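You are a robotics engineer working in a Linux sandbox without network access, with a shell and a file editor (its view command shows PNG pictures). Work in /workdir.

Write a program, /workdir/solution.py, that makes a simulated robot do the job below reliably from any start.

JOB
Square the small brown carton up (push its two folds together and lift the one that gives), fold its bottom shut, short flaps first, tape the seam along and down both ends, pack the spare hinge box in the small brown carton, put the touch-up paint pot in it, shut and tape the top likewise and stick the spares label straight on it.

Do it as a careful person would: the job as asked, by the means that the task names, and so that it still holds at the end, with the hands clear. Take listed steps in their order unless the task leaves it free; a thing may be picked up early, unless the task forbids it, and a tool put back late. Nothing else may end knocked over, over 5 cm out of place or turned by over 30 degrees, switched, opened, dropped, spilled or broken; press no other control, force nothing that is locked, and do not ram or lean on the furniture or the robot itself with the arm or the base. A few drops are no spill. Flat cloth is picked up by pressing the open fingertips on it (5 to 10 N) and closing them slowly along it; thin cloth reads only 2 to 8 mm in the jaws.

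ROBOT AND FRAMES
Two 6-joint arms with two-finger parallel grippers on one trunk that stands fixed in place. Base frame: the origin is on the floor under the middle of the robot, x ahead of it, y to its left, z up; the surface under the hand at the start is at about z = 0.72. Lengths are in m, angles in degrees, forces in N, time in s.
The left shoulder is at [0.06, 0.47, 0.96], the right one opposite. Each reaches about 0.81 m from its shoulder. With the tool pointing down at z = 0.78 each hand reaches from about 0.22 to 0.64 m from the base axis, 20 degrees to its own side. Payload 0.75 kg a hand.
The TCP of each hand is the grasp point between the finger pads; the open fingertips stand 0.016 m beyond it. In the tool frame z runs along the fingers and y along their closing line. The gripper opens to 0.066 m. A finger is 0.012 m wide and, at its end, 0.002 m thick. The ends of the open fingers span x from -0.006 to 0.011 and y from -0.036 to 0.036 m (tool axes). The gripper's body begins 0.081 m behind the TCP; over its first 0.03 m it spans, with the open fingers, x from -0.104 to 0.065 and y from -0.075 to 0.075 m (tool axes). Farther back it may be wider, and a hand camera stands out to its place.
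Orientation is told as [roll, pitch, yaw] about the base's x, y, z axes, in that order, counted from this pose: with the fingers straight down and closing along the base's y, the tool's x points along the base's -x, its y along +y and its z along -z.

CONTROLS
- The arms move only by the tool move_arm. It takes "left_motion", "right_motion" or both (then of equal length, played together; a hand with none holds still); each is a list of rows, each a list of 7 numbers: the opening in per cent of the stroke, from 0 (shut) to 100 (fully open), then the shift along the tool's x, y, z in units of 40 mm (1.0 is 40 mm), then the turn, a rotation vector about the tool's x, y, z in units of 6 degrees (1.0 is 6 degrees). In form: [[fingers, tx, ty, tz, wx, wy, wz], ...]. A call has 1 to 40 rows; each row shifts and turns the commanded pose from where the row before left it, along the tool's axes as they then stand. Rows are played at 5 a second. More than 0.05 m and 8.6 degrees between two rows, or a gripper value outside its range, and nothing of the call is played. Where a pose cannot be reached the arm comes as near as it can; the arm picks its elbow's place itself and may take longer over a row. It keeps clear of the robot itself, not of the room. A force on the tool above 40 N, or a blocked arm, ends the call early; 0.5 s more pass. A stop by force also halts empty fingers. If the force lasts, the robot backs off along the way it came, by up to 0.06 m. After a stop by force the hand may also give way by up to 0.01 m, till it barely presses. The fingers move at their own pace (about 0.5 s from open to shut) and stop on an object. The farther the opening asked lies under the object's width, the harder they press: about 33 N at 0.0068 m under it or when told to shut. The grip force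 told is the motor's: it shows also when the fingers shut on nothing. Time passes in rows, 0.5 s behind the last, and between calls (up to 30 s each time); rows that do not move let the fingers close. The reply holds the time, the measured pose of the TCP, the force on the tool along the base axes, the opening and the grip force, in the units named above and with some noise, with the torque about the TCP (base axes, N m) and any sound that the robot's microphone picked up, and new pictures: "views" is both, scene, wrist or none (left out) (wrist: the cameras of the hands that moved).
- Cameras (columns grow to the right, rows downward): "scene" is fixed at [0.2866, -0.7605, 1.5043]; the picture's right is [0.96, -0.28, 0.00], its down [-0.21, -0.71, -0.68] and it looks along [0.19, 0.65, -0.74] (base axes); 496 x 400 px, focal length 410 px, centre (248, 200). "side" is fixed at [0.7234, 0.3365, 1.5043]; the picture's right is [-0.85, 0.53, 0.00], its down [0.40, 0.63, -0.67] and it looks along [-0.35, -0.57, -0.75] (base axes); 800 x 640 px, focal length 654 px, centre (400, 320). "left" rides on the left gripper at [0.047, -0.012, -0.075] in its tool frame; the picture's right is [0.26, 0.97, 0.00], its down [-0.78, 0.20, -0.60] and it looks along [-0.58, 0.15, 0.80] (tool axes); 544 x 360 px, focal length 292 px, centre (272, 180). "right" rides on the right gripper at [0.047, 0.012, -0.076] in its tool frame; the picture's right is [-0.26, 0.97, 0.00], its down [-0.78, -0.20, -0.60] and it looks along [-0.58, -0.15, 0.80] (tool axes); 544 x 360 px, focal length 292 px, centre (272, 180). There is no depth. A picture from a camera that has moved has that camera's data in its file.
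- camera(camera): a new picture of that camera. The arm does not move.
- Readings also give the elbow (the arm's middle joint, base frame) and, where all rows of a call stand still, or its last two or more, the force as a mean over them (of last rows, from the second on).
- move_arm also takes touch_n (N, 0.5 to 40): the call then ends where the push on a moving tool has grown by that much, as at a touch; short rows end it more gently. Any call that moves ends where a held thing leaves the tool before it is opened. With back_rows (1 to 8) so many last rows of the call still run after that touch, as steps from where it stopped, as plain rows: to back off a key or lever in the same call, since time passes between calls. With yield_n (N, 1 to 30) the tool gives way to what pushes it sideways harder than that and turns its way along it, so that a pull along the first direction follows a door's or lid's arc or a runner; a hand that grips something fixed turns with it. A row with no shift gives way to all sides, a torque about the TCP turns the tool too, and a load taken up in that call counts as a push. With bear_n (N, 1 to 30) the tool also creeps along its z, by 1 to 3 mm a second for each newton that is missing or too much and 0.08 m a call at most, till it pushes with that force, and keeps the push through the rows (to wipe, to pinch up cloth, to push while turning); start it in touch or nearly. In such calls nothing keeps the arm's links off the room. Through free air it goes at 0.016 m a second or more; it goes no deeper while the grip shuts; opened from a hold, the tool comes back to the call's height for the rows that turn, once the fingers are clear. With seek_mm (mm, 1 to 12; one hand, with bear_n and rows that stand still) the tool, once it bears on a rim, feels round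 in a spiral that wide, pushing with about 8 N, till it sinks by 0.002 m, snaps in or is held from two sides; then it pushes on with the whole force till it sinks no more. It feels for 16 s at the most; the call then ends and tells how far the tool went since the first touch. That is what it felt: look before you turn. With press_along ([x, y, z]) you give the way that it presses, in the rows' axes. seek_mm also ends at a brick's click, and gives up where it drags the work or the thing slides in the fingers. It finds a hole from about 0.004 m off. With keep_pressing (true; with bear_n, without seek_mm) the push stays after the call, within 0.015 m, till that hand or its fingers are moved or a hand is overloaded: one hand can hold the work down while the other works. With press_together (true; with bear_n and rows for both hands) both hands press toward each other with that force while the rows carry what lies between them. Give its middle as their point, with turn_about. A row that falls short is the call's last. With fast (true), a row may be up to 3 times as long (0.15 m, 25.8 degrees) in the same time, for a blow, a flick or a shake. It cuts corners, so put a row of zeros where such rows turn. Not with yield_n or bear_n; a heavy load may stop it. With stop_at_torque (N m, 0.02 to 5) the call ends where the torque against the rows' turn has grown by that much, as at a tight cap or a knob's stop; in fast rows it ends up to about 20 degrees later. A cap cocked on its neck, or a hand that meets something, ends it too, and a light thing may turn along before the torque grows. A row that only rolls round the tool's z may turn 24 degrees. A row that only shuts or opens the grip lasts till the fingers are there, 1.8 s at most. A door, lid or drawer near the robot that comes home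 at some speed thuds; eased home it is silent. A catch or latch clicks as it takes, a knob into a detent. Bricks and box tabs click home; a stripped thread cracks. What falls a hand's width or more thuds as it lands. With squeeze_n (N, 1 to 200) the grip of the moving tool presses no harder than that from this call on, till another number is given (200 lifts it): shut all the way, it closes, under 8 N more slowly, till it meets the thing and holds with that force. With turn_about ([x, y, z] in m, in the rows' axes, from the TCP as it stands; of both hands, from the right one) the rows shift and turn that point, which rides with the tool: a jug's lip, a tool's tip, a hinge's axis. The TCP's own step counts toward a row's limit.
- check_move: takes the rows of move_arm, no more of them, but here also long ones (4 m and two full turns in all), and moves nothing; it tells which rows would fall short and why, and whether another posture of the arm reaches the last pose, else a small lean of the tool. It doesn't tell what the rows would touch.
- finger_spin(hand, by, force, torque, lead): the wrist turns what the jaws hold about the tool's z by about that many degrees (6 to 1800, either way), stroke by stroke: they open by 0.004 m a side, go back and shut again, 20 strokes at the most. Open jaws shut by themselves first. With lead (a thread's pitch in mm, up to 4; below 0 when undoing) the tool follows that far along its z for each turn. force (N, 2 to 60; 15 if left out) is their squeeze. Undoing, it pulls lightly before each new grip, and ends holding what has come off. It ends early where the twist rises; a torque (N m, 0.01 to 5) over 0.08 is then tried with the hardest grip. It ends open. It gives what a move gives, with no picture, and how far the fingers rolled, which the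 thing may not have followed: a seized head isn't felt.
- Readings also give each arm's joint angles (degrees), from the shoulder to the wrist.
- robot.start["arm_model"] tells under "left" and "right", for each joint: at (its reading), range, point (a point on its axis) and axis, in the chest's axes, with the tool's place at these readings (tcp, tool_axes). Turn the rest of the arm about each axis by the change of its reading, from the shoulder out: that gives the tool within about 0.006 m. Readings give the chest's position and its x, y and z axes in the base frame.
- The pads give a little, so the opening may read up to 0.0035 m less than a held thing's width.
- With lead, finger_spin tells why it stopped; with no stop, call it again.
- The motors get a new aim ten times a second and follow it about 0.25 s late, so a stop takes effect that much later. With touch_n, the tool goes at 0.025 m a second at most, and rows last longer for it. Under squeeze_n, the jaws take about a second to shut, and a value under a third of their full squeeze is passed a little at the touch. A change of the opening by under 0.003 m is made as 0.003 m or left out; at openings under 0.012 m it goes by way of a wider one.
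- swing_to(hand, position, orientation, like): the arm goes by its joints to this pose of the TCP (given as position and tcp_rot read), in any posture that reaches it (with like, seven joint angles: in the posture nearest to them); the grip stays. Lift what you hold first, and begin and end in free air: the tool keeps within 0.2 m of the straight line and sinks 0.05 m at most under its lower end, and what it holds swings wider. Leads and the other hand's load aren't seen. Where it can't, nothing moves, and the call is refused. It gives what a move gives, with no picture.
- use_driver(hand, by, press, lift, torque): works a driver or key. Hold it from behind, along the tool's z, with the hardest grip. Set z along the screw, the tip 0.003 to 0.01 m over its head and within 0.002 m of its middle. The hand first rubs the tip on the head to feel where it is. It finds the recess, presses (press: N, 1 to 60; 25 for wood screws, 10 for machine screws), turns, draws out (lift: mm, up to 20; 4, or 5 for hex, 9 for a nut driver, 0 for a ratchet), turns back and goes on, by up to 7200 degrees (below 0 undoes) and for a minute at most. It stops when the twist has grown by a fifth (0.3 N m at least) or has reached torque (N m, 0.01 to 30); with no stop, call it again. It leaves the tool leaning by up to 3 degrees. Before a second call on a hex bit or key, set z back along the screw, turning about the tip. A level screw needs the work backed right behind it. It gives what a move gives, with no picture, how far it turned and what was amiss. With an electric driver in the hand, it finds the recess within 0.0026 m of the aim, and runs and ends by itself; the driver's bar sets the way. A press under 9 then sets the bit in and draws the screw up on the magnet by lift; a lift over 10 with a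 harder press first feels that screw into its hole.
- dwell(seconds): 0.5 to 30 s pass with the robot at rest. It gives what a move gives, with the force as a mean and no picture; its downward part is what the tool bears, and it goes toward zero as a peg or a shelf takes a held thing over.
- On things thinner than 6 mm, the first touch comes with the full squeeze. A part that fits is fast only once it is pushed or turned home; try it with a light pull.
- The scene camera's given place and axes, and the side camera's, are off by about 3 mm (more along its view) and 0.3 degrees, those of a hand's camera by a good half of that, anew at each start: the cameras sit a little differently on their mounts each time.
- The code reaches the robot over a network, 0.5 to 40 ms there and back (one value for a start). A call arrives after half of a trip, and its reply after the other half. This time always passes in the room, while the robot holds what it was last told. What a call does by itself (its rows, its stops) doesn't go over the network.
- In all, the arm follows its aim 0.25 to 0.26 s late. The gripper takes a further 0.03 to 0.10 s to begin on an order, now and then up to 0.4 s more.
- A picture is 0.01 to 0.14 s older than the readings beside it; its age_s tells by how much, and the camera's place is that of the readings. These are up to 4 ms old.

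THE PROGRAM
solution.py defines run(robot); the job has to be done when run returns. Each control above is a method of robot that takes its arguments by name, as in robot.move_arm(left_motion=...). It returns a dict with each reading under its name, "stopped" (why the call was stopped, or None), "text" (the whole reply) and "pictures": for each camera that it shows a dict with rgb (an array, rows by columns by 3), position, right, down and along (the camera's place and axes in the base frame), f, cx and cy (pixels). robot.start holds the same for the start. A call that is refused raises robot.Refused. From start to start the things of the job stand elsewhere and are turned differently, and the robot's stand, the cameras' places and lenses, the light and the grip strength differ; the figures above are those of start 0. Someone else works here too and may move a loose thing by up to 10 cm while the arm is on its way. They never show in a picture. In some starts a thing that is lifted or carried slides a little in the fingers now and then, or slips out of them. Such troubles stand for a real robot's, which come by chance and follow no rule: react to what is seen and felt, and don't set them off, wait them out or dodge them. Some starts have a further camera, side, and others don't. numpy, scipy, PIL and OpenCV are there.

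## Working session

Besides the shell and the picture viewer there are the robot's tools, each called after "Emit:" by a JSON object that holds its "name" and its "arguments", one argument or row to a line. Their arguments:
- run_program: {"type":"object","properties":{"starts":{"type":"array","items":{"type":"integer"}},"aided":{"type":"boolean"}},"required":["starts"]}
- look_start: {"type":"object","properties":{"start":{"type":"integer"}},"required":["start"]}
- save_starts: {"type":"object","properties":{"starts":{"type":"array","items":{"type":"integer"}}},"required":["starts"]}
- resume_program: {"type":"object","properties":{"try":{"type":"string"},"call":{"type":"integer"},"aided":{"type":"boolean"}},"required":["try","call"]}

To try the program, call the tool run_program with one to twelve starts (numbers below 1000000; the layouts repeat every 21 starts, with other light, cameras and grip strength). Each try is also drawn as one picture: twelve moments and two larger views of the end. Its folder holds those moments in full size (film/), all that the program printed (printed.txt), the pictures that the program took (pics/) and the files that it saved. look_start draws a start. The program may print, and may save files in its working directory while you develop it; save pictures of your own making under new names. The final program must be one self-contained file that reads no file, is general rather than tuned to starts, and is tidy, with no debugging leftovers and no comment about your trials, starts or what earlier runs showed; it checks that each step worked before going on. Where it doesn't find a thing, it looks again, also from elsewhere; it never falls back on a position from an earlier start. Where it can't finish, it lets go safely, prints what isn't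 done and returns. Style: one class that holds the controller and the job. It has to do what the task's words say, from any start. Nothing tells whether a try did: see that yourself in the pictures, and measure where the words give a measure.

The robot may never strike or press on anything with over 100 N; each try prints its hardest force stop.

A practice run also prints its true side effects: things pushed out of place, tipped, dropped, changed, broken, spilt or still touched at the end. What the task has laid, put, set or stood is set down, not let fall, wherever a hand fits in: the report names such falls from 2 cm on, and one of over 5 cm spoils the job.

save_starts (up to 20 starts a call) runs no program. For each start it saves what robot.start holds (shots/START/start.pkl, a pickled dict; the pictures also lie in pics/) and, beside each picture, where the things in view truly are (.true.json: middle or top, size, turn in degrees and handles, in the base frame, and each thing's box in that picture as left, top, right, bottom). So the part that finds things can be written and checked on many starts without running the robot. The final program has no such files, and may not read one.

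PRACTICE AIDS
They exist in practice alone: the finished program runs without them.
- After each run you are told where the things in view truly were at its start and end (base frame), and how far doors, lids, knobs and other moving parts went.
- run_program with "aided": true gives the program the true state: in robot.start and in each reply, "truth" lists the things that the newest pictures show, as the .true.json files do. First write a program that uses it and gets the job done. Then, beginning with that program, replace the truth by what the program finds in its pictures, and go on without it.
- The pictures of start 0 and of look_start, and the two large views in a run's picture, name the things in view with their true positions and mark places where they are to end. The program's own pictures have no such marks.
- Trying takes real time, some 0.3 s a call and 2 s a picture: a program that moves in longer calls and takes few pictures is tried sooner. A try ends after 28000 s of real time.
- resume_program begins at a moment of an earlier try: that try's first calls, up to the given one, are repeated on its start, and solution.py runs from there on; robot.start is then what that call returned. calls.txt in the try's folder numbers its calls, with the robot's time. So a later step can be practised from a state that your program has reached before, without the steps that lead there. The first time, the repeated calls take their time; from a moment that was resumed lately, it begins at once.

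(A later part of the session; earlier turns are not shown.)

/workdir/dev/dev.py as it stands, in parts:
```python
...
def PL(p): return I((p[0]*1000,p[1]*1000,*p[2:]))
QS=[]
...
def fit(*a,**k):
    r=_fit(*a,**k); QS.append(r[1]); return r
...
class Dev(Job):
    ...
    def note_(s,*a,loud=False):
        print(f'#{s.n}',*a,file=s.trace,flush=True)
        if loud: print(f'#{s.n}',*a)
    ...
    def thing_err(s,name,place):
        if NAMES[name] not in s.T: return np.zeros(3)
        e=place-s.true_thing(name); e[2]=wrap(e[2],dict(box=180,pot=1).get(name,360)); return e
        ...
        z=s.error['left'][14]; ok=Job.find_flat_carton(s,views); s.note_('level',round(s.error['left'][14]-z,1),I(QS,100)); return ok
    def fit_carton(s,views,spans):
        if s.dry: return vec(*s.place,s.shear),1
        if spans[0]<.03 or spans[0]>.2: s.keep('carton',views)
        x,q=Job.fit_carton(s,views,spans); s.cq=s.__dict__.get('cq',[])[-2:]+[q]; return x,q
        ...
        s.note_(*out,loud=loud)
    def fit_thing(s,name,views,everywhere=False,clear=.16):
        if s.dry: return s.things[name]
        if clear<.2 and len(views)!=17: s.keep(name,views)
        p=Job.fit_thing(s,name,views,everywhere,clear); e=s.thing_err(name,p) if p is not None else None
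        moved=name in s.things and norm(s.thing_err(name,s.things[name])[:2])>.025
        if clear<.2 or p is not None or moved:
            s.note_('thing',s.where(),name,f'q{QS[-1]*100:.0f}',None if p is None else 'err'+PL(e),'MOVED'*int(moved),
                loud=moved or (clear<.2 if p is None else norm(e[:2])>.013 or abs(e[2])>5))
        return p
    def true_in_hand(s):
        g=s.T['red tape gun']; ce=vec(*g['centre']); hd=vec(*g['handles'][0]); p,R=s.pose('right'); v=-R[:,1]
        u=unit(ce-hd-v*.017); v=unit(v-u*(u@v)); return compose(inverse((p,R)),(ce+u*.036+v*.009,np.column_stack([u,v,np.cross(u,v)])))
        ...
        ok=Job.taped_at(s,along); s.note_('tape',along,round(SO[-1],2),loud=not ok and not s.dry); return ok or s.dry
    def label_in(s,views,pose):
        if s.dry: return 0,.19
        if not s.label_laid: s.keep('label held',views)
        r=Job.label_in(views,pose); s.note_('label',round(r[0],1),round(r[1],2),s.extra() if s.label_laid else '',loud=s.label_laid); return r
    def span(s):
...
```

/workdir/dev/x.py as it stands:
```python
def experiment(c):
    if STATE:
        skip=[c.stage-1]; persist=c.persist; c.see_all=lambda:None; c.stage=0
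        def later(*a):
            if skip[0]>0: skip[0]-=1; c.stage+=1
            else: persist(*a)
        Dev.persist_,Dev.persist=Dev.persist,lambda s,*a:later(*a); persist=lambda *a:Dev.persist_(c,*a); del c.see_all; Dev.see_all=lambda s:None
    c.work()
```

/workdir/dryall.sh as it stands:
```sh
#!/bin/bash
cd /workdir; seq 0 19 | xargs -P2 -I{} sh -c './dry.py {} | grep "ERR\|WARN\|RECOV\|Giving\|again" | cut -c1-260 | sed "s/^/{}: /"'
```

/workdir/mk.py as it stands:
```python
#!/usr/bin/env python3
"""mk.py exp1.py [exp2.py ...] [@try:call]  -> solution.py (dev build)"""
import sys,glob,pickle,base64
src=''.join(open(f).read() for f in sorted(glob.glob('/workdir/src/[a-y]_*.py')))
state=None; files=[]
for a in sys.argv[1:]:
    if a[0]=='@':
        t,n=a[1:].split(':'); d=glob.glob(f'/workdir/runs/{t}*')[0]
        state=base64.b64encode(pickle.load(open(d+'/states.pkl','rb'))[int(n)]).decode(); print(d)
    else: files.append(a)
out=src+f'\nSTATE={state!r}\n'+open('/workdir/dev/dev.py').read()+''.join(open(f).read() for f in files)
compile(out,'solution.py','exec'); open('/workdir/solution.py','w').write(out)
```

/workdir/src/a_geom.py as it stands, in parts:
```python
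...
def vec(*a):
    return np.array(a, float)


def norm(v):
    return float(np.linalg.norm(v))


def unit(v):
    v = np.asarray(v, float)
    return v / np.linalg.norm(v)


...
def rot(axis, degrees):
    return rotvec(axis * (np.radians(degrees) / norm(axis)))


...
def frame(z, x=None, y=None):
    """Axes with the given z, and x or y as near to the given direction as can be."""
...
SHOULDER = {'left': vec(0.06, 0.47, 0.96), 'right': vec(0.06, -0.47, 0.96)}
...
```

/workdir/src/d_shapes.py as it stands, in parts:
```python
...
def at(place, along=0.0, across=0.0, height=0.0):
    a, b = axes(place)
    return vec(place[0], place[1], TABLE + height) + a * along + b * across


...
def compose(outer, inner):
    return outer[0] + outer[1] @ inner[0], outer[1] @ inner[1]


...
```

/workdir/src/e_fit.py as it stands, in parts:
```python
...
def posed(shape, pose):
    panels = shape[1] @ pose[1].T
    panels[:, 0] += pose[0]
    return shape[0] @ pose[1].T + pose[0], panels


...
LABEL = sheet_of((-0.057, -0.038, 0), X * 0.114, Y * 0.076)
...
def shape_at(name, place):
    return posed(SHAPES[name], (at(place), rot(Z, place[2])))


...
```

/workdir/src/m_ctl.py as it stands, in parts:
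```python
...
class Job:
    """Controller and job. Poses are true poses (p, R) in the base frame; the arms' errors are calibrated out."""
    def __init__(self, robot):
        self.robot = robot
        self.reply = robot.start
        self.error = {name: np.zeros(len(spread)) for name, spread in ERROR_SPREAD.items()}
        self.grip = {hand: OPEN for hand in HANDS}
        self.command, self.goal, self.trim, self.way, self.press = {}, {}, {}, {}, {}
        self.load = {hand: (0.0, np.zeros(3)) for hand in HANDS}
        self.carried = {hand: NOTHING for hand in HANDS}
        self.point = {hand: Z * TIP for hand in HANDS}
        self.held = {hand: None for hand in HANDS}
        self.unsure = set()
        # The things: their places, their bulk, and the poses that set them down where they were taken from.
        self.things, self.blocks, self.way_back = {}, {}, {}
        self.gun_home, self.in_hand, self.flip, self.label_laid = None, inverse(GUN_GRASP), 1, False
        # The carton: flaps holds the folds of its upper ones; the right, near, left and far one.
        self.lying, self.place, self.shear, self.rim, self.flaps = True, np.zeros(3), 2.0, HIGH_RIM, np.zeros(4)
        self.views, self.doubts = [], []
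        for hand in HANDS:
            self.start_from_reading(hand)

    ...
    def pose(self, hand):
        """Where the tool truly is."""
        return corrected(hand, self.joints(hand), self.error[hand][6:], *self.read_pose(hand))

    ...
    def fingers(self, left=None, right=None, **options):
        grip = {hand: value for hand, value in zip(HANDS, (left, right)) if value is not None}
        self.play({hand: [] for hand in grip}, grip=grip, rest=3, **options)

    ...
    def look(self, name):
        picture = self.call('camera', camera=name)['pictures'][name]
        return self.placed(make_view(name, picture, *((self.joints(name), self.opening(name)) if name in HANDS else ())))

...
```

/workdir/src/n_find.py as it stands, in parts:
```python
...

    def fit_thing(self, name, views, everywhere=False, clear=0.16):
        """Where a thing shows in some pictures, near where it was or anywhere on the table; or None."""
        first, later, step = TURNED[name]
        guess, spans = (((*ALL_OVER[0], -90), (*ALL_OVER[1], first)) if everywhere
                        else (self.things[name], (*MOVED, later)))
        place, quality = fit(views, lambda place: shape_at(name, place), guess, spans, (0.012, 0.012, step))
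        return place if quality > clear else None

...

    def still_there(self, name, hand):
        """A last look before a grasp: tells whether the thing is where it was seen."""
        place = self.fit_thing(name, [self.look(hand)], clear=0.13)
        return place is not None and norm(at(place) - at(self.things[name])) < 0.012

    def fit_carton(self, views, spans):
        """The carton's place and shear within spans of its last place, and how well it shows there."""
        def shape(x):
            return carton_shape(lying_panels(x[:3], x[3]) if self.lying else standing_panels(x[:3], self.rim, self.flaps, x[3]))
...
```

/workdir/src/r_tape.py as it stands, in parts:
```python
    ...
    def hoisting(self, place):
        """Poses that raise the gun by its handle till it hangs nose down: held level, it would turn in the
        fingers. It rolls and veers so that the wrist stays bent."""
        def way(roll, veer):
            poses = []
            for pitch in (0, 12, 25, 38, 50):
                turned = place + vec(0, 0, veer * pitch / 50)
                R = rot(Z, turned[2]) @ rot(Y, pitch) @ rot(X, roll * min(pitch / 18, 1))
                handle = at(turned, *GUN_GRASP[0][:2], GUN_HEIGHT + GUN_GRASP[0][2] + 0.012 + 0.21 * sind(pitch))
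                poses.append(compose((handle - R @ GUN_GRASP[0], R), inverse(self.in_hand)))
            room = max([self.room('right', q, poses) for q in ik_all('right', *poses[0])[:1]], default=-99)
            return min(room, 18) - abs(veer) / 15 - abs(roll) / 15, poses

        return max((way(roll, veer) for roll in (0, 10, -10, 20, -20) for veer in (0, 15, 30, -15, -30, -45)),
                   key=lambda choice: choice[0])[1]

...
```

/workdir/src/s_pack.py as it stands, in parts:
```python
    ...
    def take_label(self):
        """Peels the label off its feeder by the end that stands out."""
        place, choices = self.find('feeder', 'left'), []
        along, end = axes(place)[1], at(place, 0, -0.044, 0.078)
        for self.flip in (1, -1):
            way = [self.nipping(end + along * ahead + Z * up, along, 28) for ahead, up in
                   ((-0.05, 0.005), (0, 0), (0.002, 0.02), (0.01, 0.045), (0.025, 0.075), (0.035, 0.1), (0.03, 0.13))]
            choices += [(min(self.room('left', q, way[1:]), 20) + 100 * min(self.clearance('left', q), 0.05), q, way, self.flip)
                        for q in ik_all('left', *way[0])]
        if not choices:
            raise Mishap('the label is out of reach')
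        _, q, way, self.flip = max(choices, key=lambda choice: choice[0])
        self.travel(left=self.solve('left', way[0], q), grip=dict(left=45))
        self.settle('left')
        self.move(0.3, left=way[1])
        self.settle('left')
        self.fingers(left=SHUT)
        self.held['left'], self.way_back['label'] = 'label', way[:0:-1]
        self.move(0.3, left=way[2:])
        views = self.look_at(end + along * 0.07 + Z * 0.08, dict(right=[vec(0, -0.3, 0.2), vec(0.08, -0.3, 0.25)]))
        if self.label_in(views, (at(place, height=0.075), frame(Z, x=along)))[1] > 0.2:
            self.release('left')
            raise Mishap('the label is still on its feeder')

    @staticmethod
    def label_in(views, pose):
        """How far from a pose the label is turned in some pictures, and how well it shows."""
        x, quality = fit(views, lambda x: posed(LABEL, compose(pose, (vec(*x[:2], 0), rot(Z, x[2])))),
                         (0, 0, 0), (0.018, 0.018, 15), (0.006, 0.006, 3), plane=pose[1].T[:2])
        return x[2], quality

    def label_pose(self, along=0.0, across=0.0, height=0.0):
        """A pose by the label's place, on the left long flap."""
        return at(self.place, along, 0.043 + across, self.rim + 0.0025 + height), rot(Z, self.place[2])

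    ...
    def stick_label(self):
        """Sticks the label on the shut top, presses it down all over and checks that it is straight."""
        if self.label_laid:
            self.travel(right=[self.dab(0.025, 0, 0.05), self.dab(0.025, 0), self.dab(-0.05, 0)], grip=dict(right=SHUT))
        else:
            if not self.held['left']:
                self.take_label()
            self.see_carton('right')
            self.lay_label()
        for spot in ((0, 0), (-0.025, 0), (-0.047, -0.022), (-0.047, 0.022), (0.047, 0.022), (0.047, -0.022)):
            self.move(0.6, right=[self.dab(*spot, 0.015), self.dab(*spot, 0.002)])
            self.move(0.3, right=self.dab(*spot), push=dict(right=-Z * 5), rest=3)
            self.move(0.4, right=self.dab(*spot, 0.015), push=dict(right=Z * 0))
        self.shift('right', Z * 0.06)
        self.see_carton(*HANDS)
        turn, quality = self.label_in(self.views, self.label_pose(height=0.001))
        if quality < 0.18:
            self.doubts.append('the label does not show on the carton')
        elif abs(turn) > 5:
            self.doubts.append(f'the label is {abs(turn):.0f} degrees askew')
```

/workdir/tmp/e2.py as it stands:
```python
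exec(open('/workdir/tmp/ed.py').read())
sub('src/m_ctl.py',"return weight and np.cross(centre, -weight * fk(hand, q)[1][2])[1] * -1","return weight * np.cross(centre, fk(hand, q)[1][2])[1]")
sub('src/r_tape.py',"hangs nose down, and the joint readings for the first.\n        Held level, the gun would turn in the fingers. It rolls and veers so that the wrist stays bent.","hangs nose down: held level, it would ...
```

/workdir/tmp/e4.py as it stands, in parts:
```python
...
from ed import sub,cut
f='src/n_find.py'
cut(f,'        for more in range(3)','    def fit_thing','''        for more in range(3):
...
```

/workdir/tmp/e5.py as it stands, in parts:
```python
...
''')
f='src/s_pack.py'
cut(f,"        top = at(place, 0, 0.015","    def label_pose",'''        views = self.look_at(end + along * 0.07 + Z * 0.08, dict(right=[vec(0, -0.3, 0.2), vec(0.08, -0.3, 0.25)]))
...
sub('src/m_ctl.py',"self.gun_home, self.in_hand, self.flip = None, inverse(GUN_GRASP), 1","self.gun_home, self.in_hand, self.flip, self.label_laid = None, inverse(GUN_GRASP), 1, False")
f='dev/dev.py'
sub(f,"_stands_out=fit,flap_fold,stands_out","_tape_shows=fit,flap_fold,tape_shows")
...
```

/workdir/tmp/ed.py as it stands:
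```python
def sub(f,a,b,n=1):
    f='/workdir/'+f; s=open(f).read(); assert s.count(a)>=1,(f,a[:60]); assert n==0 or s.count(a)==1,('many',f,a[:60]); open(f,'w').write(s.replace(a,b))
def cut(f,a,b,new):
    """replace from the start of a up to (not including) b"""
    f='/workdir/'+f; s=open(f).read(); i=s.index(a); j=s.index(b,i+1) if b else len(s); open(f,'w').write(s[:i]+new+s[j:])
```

View /workdir/tmp/m.png

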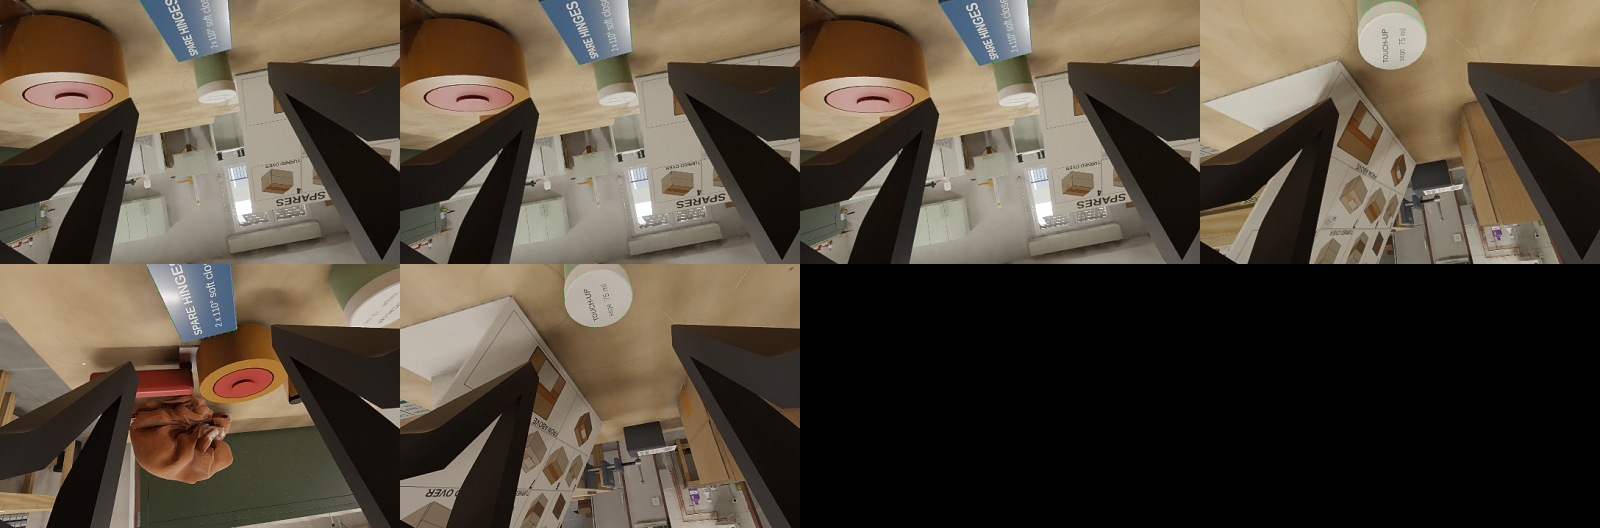

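```bash
cd /workdir && grep -h "MOVED\|mishap\|RECOV" runs/075_start5/trace.txt runs/075_start0/trace.txt | cut -c1-200; cat tmp/t14.py; cat > tmp/e3.py <<'E'
exec(open('/workdir/tmp/ed.py').read())
cut('src/n_find.py',"    def still_there","    def fit_carton",'''    def still_there(self, name, hand):
        """A last look before a grasp. Where that is unclear, the thing has to be found at the same place again."""
        place, doubted = self.things[name], self.doubted
        quality = fit([self.look(hand)], lambda x: shape_at(name, x), place, (0.008, 0.008, 0), (0.004, 0.004, 2))[1]
        self.doubted = None if quality > 0.23 else place
        return quality > 0.23 or doubted is not None and norm(at(place) - at(doubted)) < 0.008

''')
sub('src/m_ctl.py',"self.things, self.blocks, self.way_back = {}, {}, {}","self.things, self.blocks, self.way_back, self.doubted = {}, {}, {}, None")
sub('src/s_pack.py',"frame(Z, x=along)))[1] > 0.2:","frame(Z, x=along)), 1)[1] > 0.2:")
sub('src/s_pack.py','''    def label_in(views, pose):
        """How far from a pose the label is turned in some pictures, and how well it shows."""
        x, quality = fit(views, lambda x: posed(LABEL, compose(pose, (vec(*x[:2], 0), rot(Z, x[2])))),
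                         (0, 0, 0), (0.018, 0.018, 15), (0.006, 0.006, 3), plane=pose[1].T[:2])''','''    def label_in(views, pose, leeway):
        """How far from a pose the label is turned in some pictures, and how well it shows within some steps of it."""
        steps = vec(0.005, 0.005, 3)
        x, quality = fit(views, lambda x: posed(LABEL, compose(pose, (vec(*x[:2], 0), rot(Z, x[2])))),
                         (0, 0, 0), steps * leeway, steps, plane=pose[1].T[:2])''')
sub('src/s_pack.py',"self.label_pose(height=0.001))","self.label_pose(height=0.001), 4)")
sub('dev/dev.py',"def label_in(s,views,pose):","def label_in(s,views,pose,k):")
sub('dev/dev.py',"r=Job.label_in(views,pose);","r=Job.label_in(views,pose,k);")
sub('dev/dev.py',"    def true_in_hand(s):","""    def still_there(s,name,hand):
        if s.dry: return True
        ok=Job.still_there(s,name,hand); s.note_('still',name,round(QS[-1],2),PL(s.thing_err(name,s.things[name])),loud=QS[-1]<.26); return ok
    def true_in_hand(s):""")
E
python3 tmp/e3.py
```

```text
#557 RECOVER ['shut_and_tape:1798'] C[344 -161 772] 146 t90 w88
#659 RECOVER ['stick_label:1961', 'take_label:1916'] C[346 -163 772] 147 t90 w88
#674 thing find:1153 feeder q15 None MOVED
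#685 thing find:1155 feeder q17 err[71 212 149] MOVED
#698 RECOVER ['stick_label:1961', 'take_label:1916'] C[346 -163 772] 147 t90 w88
#713 thing find:1153 feeder q14 None MOVED
#724 thing find:1155 feeder q16 err[102 175 -20] MOVED
#724 RECOVER ['stick_label:1961', 'take_label:1904'] C[346 -163 772] 147 t90 w88
#738 thing find:1153 feeder q17 err[-17 -106 -67] MOVED
#738 RECOVER ['stick_label:1961', 'take_label:1904'] C[346 -163 772] 147 t90 w88
#752 thing find:1153 feeder q18 err[-19 -107 -67] MOVED
#752 RECOVER ['stick_label:1961', 'take_label:1904'] C[346 -163 772] 147 t90 w88
#766 thing find:1153 feeder q18 err[-18 -108 -68] MOVED
#203 RECOVER ['shut_and_tape:1792', 'take_gun:1674', 'grasp_gun:1667', 'move:898', 'by_lines:839'] C[305 -156 856] -26 t90 w88
#303 RECOVER ['shut_and_tape:1794', 'put_back:1716', 'travel:994', 'take_route:981', 'play:2096', 'play:881', 'take_stop:751'] C[307 -149 856] -25 t90 w88
#313 thing recover:1996 gun q6 None MOVED
#320 thing find:1153 gun q5 None MOVED
#333 thing find:1155 gun q6 None MOVED
#341 thing find:1153 gun q5 None MOVED
#354 thing find:1155 gun q7 None MOVED
#362 thing find:1153 gun q3 None MOVED
#375 thing find:1155 gun q6 None MOVED
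#383 thing find:1153 gun q5 None MOVED
#396 thing find:1155 gun q7 None MOVED
#399 RECOVER ['shut_and_tape:1792', 'take_gun:1681'] C[306 -152 856] -25 t90 w88
#409 thing recover:1996 gun q6 None MOVED
#416 thing find:1153 gun q2 None MOVED
#429 thing find:1155 gun q6 None MOVED
#437 thing find:1153 gun q4 None MOVED
#450 thing find:1155 gun q6 None MOVED
#458 thing find:1153 gun q3 None MOVED
#471 thing find:1155 gun q6 None MOVED
#479 thing find:1153 gun q5 None MOVED
#492 thing find:1155 gun q7 None MOVED
#495 RECOVER ['shut_and_tape:1792', 'take_gun:1681'] C[306 -153 856] -25 t90 w88
#505 thing recover:1996 gun q6 None MOVED
#512 thing find:1153 gun q11 None MOVED
#525 thing find:1155 gun q6 None MOVED
#533 thing find:1153 gun q2 None MOVED
#546 thing find:1155 gun q5 None MOVED
#554 thing find:1153 gun q3 None MOVED
#567 thing find:1155 gun q6 None MOVED
#575 thing find:1153 gun q5 None MOVED
#588 thing find:1155 gun q6 None MOVED
#591 RECOVER ['shut_and_tape:1792', 'take_gun:1681'] C[306 -156 856] -24 t90 w88
#601 thing recover:1996 gun q6 None MOVED
#608 thing find:1153 gun q3 None MOVED
#621 thing find:1155 gun q6 None MOVED
#629 thing find:1153 gun q5 None MOVED
#642 thing find:1155 gun q6 None MOVED
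#650 thing find:1153 gun q11 None MOVED
#663 thing find:1155 gun q6 None MOVED
#671 thing find:1153 gun q5 None MOVED
#684 thing find:1155 gun q6 None MOVED
exec(open('/workdir/tmp/P.py').read())
ims=[]
for run in sys.argv[1:]:
    S=load(run); print(run)
    for i,s in enumerate(S):
        j=job(s); V=s['views']
        if s['kind'] in('label held','feeder') and len(V)>1:
            p=j.things['feeder']; V2=[v for v in V if v['name']!='left' or s['kind']=='feeder']
            x,q=fit(V2,lambda x:posed(LABEL,(at(x,height=.075),rot(Z,x[2]+90))),p,(.006,.006,3),(.003,.003,3)); out=[s['kind'],round(q,2)]
            if s['kind']=='label held':
                tp,R=fk('left',V[-1]['q'],j.error['left'][6:]); tip=tp+R[:,2]*TIP; along=axes(p)[1]
                def sh(x):
                    Rl=rot(Z,p[2]+90)@rot(Y,x[2]); return posed(LABEL,(tip+along*x[0]+Z*x[1]+Rl@X*.044,Rl))
                x,q=fit(V2,sh,(0,0,40),(.012,.012,36),(.006,.006,4),plane=(along,Z)); out+=['hanging',x,round(q,2)]
                ims+=[draw(v,[sh(x)]) for v in V2[:1]]
            print(' ',*out)
        if s['kind']=='gun held' and i>20 and S[i-1]['kind']=='gun held':
            red, green, blue = np.moveaxis(np.log(cv2.GaussianBlur(V[0]['rgb'].astype(np.float32), (0, 0), 1.2) + 4), 2, 0)
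            ims+=[np.dstack([np.uint8(np.clip((red-green-2*np.abs(green-blue))*200,0,255))]*3),np.dstack([np.uint8(np.clip((green-blue)*200+50,0,255))]*3)]
sheet(ims,cols=3,w=400)
```

```bash
cd /workdir && grep -h "thing.*find\|thing.*see_all" runs/07[45]_start*/trace.txt | grep -v MOVED | awk '{print $3,$4,$5}' | sed 's/:[0-9]*//' | sort | tr '\n' ';' | cut -c1-1500; echo; ./mk.py dev/x.py && time ./dryall.sh
```

```text
find box q34;find box q38;find box q38;find box q40;find feeder q26;find feeder q31;find gun q37;find gun q37;find gun q37;find gun q38;find gun q38;find gun q39;find gun q39;find gun q39;find pot q31;find pot q33;see_all box q35;see_all box q35;see_all box q36;see_all box q40;see_all box q42;see_all box q45;see_all box q46;see_all feeder q22;see_all feeder q26;see_all feeder q26;see_all feeder q26;see_all feeder q28;see_all feeder q28;see_all feeder q28;see_all gun q26;see_all gun q37;see_all gun q37;see_all gun q37;see_all gun q38;see_all gun q38;see_all gun q39;see_all leaflet q29;see_all leaflet q30;see_all leaflet q30;see_all leaflet q30;see_all leaflet q31;see_all leaflet q31;see_all leaflet q33;see_all pot q29;see_all pot q30;see_all pot q31;see_all pot q31;see_all pot q31;see_all pot q34;see_all pot q34;

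2: WARN q3 right 33 tape_seam:1781
2: WARN q3 right 9 put_back:1751
real	2m42.484s
user	5m18.739s
sys	0m3.175s
```

```bash
cd /workdir && cat > tmp/e4.py <<'E'
exec(open('/workdir/tmp/ed.py').read())
sub('src/r_tape.py',"""        fingers. It rolls and veers so that the wrist stays bent.\"\"\"
""","""        fingers. It rolls and veers so that the wrist stays bent, and comes nearer where the arm is stretched.\"\"\"
        out = (at(place) - SHOULDER['right'])[:2]
        nearer = -unit(out) * np.clip(norm(out) - 0.44, 0, 0.12)

""")
sub('src/r_tape.py',"turned = place + vec(0, 0, veer * pitch / 50)","turned = place + vec(*nearer, veer) * pitch / 50")
sub('src/n_find.py',"everywhere=False, clear=0.16","everywhere=False, clear=0.19")
sub('dev/dev.py',"everywhere=False,clear=.16","everywhere=False,clear=.19")
E
python3 tmp/e4.py; python3 tmp/t21.py; ./mk.py dev/x.py; ./dry.py 2 | grep "WARN\|ERR"
```

```text
(0.43, -0.55, 9) 0.3s [-32 25 144 128 31 18] 21 [-16 12 103 -7 75 145] 0.30 3 [0.03 0.27] [-16 12 103 -7 75 145] 3 [0.03 0.23]
(0.57, -0.57, 1) 0.3s [-20 34 117 120 15 46] 16 [-19 19 93 1 83 155] 0.30 3 [0.03 0.28] [-19 19 93 1 83 155] 3 [0.03 0.24]
(0.46, -0.59, -10) 0.4s [-26 25 141 158 26 11] 17 [-24 21 90 -1 84 146] 0.30 4 [-0.01 0.28] [-24 21 90 -1 84 146] 3 [0.03 0.23]
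(0.47, -0.62, -4) 0.3s [-34 28 134 132 24 25] 18 [-24 17 96 -6 78 150] 0.30 4 [-0.01 0.27] [-24 17 96 -6 78 150] 3 [0.03 0.23]
(0.46, -0.52, -2) 0.4s [-16 25 144 163 28 8] 12 [-15 17 96 3 82 161] 0.30 3 [0.03 0.29] [-15 17 96 3 82 161] 3 [0.03 0.24]
(0.47, -0.54, 0) 0.4s [-21 26 140 151 26 14] 18 [-17 18 94 2 82 157] 0.30 3 [0.03 0.29] [-17 18 94 2 82 157] 3 [0.03 0.24]
(0.4, -0.62, -10) 0.3s [-40 24 148 145 31 10] 21 [-32 13 102 0 80 153] 0.30 4 [-0.01 0.28] [-32 13 102 0 80 153] 3 [0.03 0.24]
(0.4, -0.5, 0) 0.4s [-16 23 156 165 37 3] 10 [-10 5 113 -4 74 160] 0.30 3 [0.03 0.28] [-10 5 113 -4 74 160] 3 [0.03 0.23]
(0.46, -0.46, -10) 0.4s [5 24 146 -159 29 -3] 16 [4 14 101 0 80 -155] 0.30 2 [0.03 0.23] [4 14 101 0 80 -155] 2 [0.03 0.30]
(0.5, -0.5, -20) 0.3s [2 27 136 -143 24 -14] 19 [-2 14 100 1 80 -151] 0.30 2 [0.03 0.23] [-2 14 100 1 80 -151] 2 [0.03 0.29]
(0.5, -0.55, 30) 0.2s [-31 33 119 80 34 51] 33 [-13 18 94 -7 78 142] 0.30 3 [0.03 0.26] [-13 18 94 -7 78 142] 3 [0.03 0.22]
```

Emit:
{"name": "run_program", "arguments": {
  "starts": [0,5,2],
  "aided": true
}}

```text
start 0: the program ran to its end; ended at 669 s after 343 calls; force stops 0; side effects: none; picture: runs/076_start0/film.png
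truly, at the start (base frame, m): small brown carton middle [0.407, -0.115, 0.722], turned -96.0 degrees; spare hinge box middle [0.418, -0.448, 0.741], turned 14.0 degrees; small brown carton inside top [0.363, -0.11, 0.808], turned -96.0 degrees; touch-up paint pot middle [0.558, -0.436, 0.748], turned -112.0 degrees; spares label middle [0.467, 0.099, 0.795], turned -81.0 degrees; small brown carton left bottom flap middle [0.322, -0.07, 0.729], turned to 0.0 degrees (shut 90.0, open 0.0); small brown carton front bottom flap middle [0.314, -0.105, 0.722], turned to 0.0 degrees (shut 90.0, open 0.0); small brown carton left wall middle [0.411, -0.08, 0.729], turned to 2.0 degrees (shut 90.0, open 0.0); small brown carton back wall middle [0.389, -0.284, 0.732], turned to 178.0 degrees (shut 90.0, open 0.0); small brown carton right wall middle [0.385, -0.319, 0.725], turned to 2.0 degrees (shut 90.0, open 0.0); small brown carton back bottom flap middle [0.296, -0.274, 0.732], turned to 0.0 degrees (shut 90.0, open 0.0); small brown carton right bottom flap middle [0.296, -0.309, 0.725], turned to -0.0 degrees (shut 90.0, open 0.0); label feeder middle [0.493, 0.104, 0.757], turned -81.0 degrees; small brown carton back top flap middle [0.482, -0.294, 0.732], turned to 0.0 degrees (shut 90.0, open 0.0); small brown carton left top flap middle [0.5, -0.089, 0.729], turned to 0.0 degrees (shut 90.0, open 0.0); small brown carton front top flap middle [0.501, -0.125, 0.722], turned to 0.0 degrees (shut 90.0, open 0.0)
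truly, at the end (base frame, m): small brown carton middle [0.35, -0.236, 0.723], turned -19.0 degrees; spare hinge box middle [0.418, -0.448, 0.741], turned 14.0 degrees; small brown carton inside top [0.336, -0.276, 0.81], turned -19.0 degrees; touch-up paint pot middle [0.558, -0.436, 0.748], turned -112.0 degrees; spares label middle [0.467, 0.099, 0.795], turned -81.0 degrees; small brown carton back bottom flap middle [0.33, -0.313, 0.868], turned to 43.4 degrees (shut 90.0, open 0.0); small brown carton back wall middle [0.358, -0.235, 0.896], turned to 92.3 degrees (shut 90.0, open 0.0); small brown carton right bottom flap middle [0.416, -0.299, 0.812], turned to 99.3 degrees (shut 90.0, open 0.0); small brown carton left bottom flap middle [0.267, -0.245, 0.809], turned to 101.9 degrees (shut 90.0, open 0.0); small brown carton back top flap middle [0.389, -0.146, 0.893], turned to 1.5 degrees (shut 90.0, open 0.0); small brown carton right wall middle [0.469, -0.276, 0.81], turned to 87.7 degrees (shut 90.0, open 0.0); small brown carton left wall middle [0.239, -0.195, 0.81], turned to 87.7 degrees (shut 90.0, open 0.0); small brown carton front bottom flap middle [0.319, -0.324, 0.723], turned to -2.6 degrees (shut 90.0, open 0.0)
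truly, parts that move: small brown carton left bottom flap turns from 90 (shut) to 0 (open) degrees: 0 at the start, 0 to 170.2 on the way, 101.9 at the end; small brown carton front bottom flap turns from 90 (shut) to 0 (open) degrees: 0 at the start, -63.5 to 90.6 on the way, -2.6 at the end; small brown carton left wall turns from 90 (shut) to 0 (open) degrees: 2 at the start, 2 to 135 on the way, 87.7 at the end; small brown carton back wall turns from 90 (shut) to 0 (open) degrees: 178 at the start, 45 to 178 on the way, 92.3 at the end; small brown carton right wall turns from 90 (shut) to 0 (open) degrees: 2 at the start, 2 to 135 on the way, 87.7 at the end; small brown carton back bottom flap turns from 90 (shut) to 0 (open) degrees: 0 at the start, -2.8 to 90.7 on the way, 43.4 at the end; small brown carton right bottom flap turns from 90 (shut) to 0 (open) degrees: -0 at the start, -0 to 170.3 on the way, 99.3 at the end; small brown carton back top flap turns from 90 (shut) to 0 (open) degrees: 0 at the start, -0.4 to 6.6 on the way, 1.5 at the end
#25 all [2 1 0] box[2 1 0] feeder[3 1 -1] gun[2 2 -1] leaflet[4 1 0] pot[2 -1 0]
#186 thing fold_long_flaps:1653 gun q24 err[3 0 -45] 
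#197 STOP grasp_gun:1718 stopped in row 7 (right hand): the held thing left the tool; the commanded pose is now the
Taking the gun again: the gun has slipped out of the fingers.
#223 gun in hand [-83 -25 -7] 51.3 true [-83 -26 -7] 50.8 roller err [0 2 -1]
#271 see shut_and_tape:1833 [334 -23 -37] 93 off [-17 57 -12] q [8 17] err [1 1 0] 88 [-10 103 45 100]
#271 tape 0.1 0.05
Going on after a mishap: the carton is not to be seen.
#307 RECOVER ['shut_and_tape:1829', 'shut_flaps:1665', 'see_carton:2183', 'see_carton:1231'] C[350 -236 723] -19 t1 w88
Giving up: the carton is not to be seen.
Not done: shutting and taping its bottom.
Not done: turning it over.
Not done: packing the hinge box.
Not done: packing the paint pot.
Not done: shutting and taping its top.
Not done: sticking the label on.

start 5: the program ran to its end; ended at 1292 s after 700 calls; force stops 0; side effects: none; picture: runs/076_start5/film.png
truly, at the start (base frame, m): small brown carton middle [0.46, -0.055, 0.722], turned -90.0 degrees; spare hinge box middle [0.439, -0.411, 0.741], turned 108.0 degrees; small brown carton inside top [0.415, -0.055, 0.808], turned -90.0 degrees; touch-up paint pot middle [0.59, -0.41, 0.748], turned -90.0 degrees; spares label middle [0.544, 0.16, 0.795], turned -90.0 degrees; small brown carton left bottom flap middle [0.37, -0.02, 0.729], turned to 0.0 degrees (shut 90.0, open 0.0); small brown carton front bottom flap middle [0.366, -0.055, 0.722], turned to 0.0 degrees (shut 90.0, open 0.0); small brown carton left wall middle [0.46, -0.02, 0.729], turned to 2.0 degrees (shut 90.0, open 0.0); small brown carton back bottom flap middle [0.366, -0.225, 0.732], turned to 0.0 degrees (shut 90.0, open 0.0); small brown carton right bottom flap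 middle [0.37, -0.26, 0.725], turned to -0.0 degrees (shut 90.0, open 0.0); small brown carton back wall middle [0.46, -0.225, 0.732], turned to 178.0 degrees (shut 90.0, open 0.0); label feeder middle [0.57, 0.16, 0.757], turned -90.0 degrees; small brown carton left top flap middle [0.55, -0.02, 0.729], turned to 0.0 degrees (shut 90.0, open 0.0); small brown carton front top flap middle [0.554, -0.055, 0.722], turned to 0.0 degrees (shut 90.0, open 0.0); small brown carton back top flap middle [0.554, -0.225, 0.732], turned to 0.0 degrees (shut 90.0, open 0.0); red tape gun middle [0.471, -0.537, 0.749], turned 0.0 degrees
truly, at the end (base frame, m): small brown carton middle [0.343, -0.166, 0.772], turned 147.0 degrees; spare hinge box middle [0.368, -0.124, 0.744], turned 57.0 degrees; small brown carton inside top [0.39, -0.092, 0.728], turned 147.0 degrees; touch-up paint pot middle [0.409, -0.053, 0.751], turned -123.0 degrees; spares label middle [0.41, -0.053, 0.825], turned -122.0 degrees; small brown carton front top flap middle [0.366, -0.129, 0.823], turned to 90.3 degrees (shut 90.0, open 0.0); small brown carton left top flap middle [0.453, -0.135, 0.814], turned to 96.9 degrees (shut 90.0, open 0.0)
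truly, parts that move: small brown carton left bottom flap turns from 90 (shut) to 0 (open) degrees: 0 at the start, 0 to 169.6 on the way, 98.4 at the end; small brown carton front bottom flap turns from 90 (shut) to 0 (open) degrees: 0 at the start, 0 to 90.6 on the way, 90 at the end; small brown carton left wall turns from 90 (shut) to 0 (open) degrees: 2 at the start, 2 to 135 on the way, 87.7 at the end; small brown carton back bottom flap turns from 90 (shut) to 0 (open) degrees: 0 at the start, -1.1 to 90.5 on the way, 90 at the end; small brown carton right bottom flap turns from 90 (shut) to 0 (open) degrees: -0 at the start, -0.4 to 165.2 on the way, 91.9 at the end; small brown carton back wall turns from 90 (shut) to 0 (open) degrees: 178 at the start, 45 to 178 on the way, 92.3 at the end; small brown carton left top flap turns from 90 (shut) to 0 (open) degrees: 0 at the start, -0.5 to 164.7 on the way, 96.9 at the end; small brown carton front top flap turns from 90 (shut) to 0 (open) degrees: 0 at the start, -0.5 to 90.5 on the way, 90.3 at the end
#25 all [2 -1 0] box[3 2 -1] feeder[3 0 0] gun[3 4 0] leaflet[4 2 0] pot[2 1 0]
#263 gun in hand [-89 -25 -10] 44.1 true [-88 -24 -12] 44.3 roller err [1 0 -2]
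#309 see shut_and_tape:1833 [319 -27 -13] 92 off [-31 52 14] q [10 23] err [2 1 0] 88 [90 103 90 96]
#309 tape -0.1 0.1
#309 tape 0.05 0.0
#309 tape 0.1 0.05
#345 gun in hand [-84 -25 -9] 41.6 true [-83 -24 -11] 42.4 roller err [2 2 1]
#398 see turn_over:1862 [320 -76 -4] 92 off [-35 4 0] q [29 27] err [1 1 0] 88 [90 102 90 96]
#409 see turn_over:1862 [324 -78 -4] 92 off [-31 3 0] q [28 28] err [5 1 1] 88 [90 102 90 96]
#420 see turn_over:1862 [322 -78 -4] 92 off [-33 2 0] q [29 29] err [2 0 0] 88 [90 102 90 96]
#589 gun in hand [-83 -25 -9] 39.5 true [-82 -24 -11] 41.1 roller err [1 -1 3]
#694 label 0.1 0.41 [387 -90 -32][90 103 91 97] label[-1 44 0] inhand[-169 79 237] y-122.0 t1
The carton is packed, taped and labelled.

start 2: the program ran to its end; ended at 1318 s after 708 calls; force stops 0; side effects: none; picture: runs/076_start2/film.png
truly, at the start (base frame, m): small brown carton middle [0.425, -0.112, 0.722], turned -84.0 degrees; spare hinge box middle [0.476, -0.432, 0.741], turned 1.0 degrees; small brown carton inside top [0.38, -0.116, 0.808], turned -84.0 degrees; touch-up paint pot middle [0.567, -0.426, 0.748], turned -100.0 degrees; spares label middle [0.535, 0.168, 0.795], turned -101.0 degrees; small brown carton back bottom flap middle [0.349, -0.291, 0.732], turned to 0.0 degrees (shut 90.0, open 0.0); small brown carton back wall middle [0.442, -0.281, 0.732], turned to 178.0 degrees (shut 90.0, open 0.0); small brown carton left bottom flap middle [0.332, -0.086, 0.729], turned to 0.0 degrees (shut 90.0, open 0.0); small brown carton front bottom flap middle [0.331, -0.122, 0.722], turned to 0.0 degrees (shut 90.0, open 0.0); small brown carton right top flap middle [0.536, -0.306, 0.725], turned to -0.0 degrees (shut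 90.0, open 0.0); small brown carton left wall middle [0.421, -0.077, 0.729], turned to 2.0 degrees (shut 90.0, open 0.0); small brown carton back top flap middle [0.536, -0.271, 0.732], turned to 0.0 degrees (shut 90.0, open 0.0); red tape gun middle [0.573, -0.568, 0.749], turned 1.0 degrees; small brown carton left top flap middle [0.511, -0.068, 0.729], turned to 0.0 degrees (shut 90.0, open 0.0); small brown carton front top flap middle [0.518, -0.102, 0.722], turned to 0.0 degrees (shut 90.0, open 0.0); label feeder middle [0.56, 0.163, 0.757], turned -101.0 degrees
truly, at the end (base frame, m): small brown carton middle [0.345, -0.161, 0.772], turned 147.0 degrees; spare hinge box middle [0.372, -0.118, 0.744], turned -123.0 degrees; small brown carton inside top [0.392, -0.088, 0.728], turned 147.0 degrees; touch-up paint pot middle [0.414, -0.051, 0.751], turned -132.0 degrees; spares label middle [0.409, -0.054, 0.825], turned -124.0 degrees; small brown carton front top flap middle [0.368, -0.125, 0.823], turned to 90.3 degrees (shut 90.0, open 0.0); small brown carton left top flap middle [0.455, -0.13, 0.813], turned to 98.2 degrees (shut 90.0, open 0.0)
truly, parts that move: small brown carton back bottom flap turns from 90 (shut) to 0 (open) degrees: 0 at the start, -1.8 to 90.5 on the way, 90 at the end; small brown carton back wall turns from 90 (shut) to 0 (open) degrees: 178 at the start, 45 to 178 on the way, 92.2 at the end; small brown carton left bottom flap turns from 90 (shut) to 0 (open) degrees: 0 at the start, 0 to 170.4 on the way, 99.2 at the end; small brown carton front bottom flap turns from 90 (shut) to 0 (open) degrees: 0 at the start, -1.5 to 90.6 on the way, 90 at the end; small brown carton right top flap turns from 90 (shut)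 to 0 (open) degrees: -0 at the start, -0 to 167.9 on the way, 102 at the end; small brown carton left wall turns from 90 (shut) to 0 (open) degrees: 2 at the start, 2 to 135 on the way, 87.8 at the end; small brown carton back top flap turns from 90 (shut) to 0 (open) degrees: 0 at the start, -1.4 to 90.6 on the way, 90.5 at the end; small brown carton left top flap turns from 90 (shut) to 0 (open) degrees: 0 at the start, -0.7 to 167.8 on the way, 98.2 at the end
#25 all [1 -1 0] box[2 0 -1] feeder[1 -1 -2] gun[1 2 0] leaflet[3 1 0] pot[1 0 0]
#67 see square_up:1424 [335 -90 2] 2 off [-2 -40 2] q [32 32] err [1 0 0] 2 []
#246 gun in hand [-84 -26 -8] 51.0 true [-84 -27 -9] 50.7 roller err [-1 -1 -2]
#291 see shut_and_tape:1833 [316 -10 -10] 92 off [-38 66 16] q [3 27] err [3 1 0] 88 [90 104 90 99]
#291 tape -0.1 0.01
#291 tape -0.05 0.41
#291 tape 0 0.47
#291 tape 0.05 0.0
#291 tape 0.1 0.14
Going on after a mishap: no tape is on the seam.
#291 RECOVER ['shut_and_tape:1836'] C[295 -97 856] -9 t90 w88
#300 tape -0.08 0.02
#300 tape 0 0.0
#300 tape 0.08 0.0
#344 gun in hand [-82 -25 -10] 50.5 true [-84 -27 -9] 50.7 roller err [-2 -1 1]
#397 see turn_over:1862 [316 -76 -4] 92 off [-39 5 0] q [32 32] err [0 2 0] 88 [90 103 90 98]
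#408 see turn_over:1862 [316 -76 -4] 92 off [-39 4 0] q [31 32] err [1 2 0] 88 [90 103 90 98]
#419 see turn_over:1862 [316 -76 -4] 92 off [-39 4 0] q [32 32] err [2 1 0] 88 [90 103 90 98]
#598 gun in hand [-83 -25 -9] 50.5 true [-85 -26 -10] 50.0 roller err [-1 0 -2]
#702 label -1.5 0.32 [389 -86 -33][90 102 90 98] label[-1 38 0] inhand[-182 56 233] y-124.0 t1
The carton is packed, taped and labelled.
```

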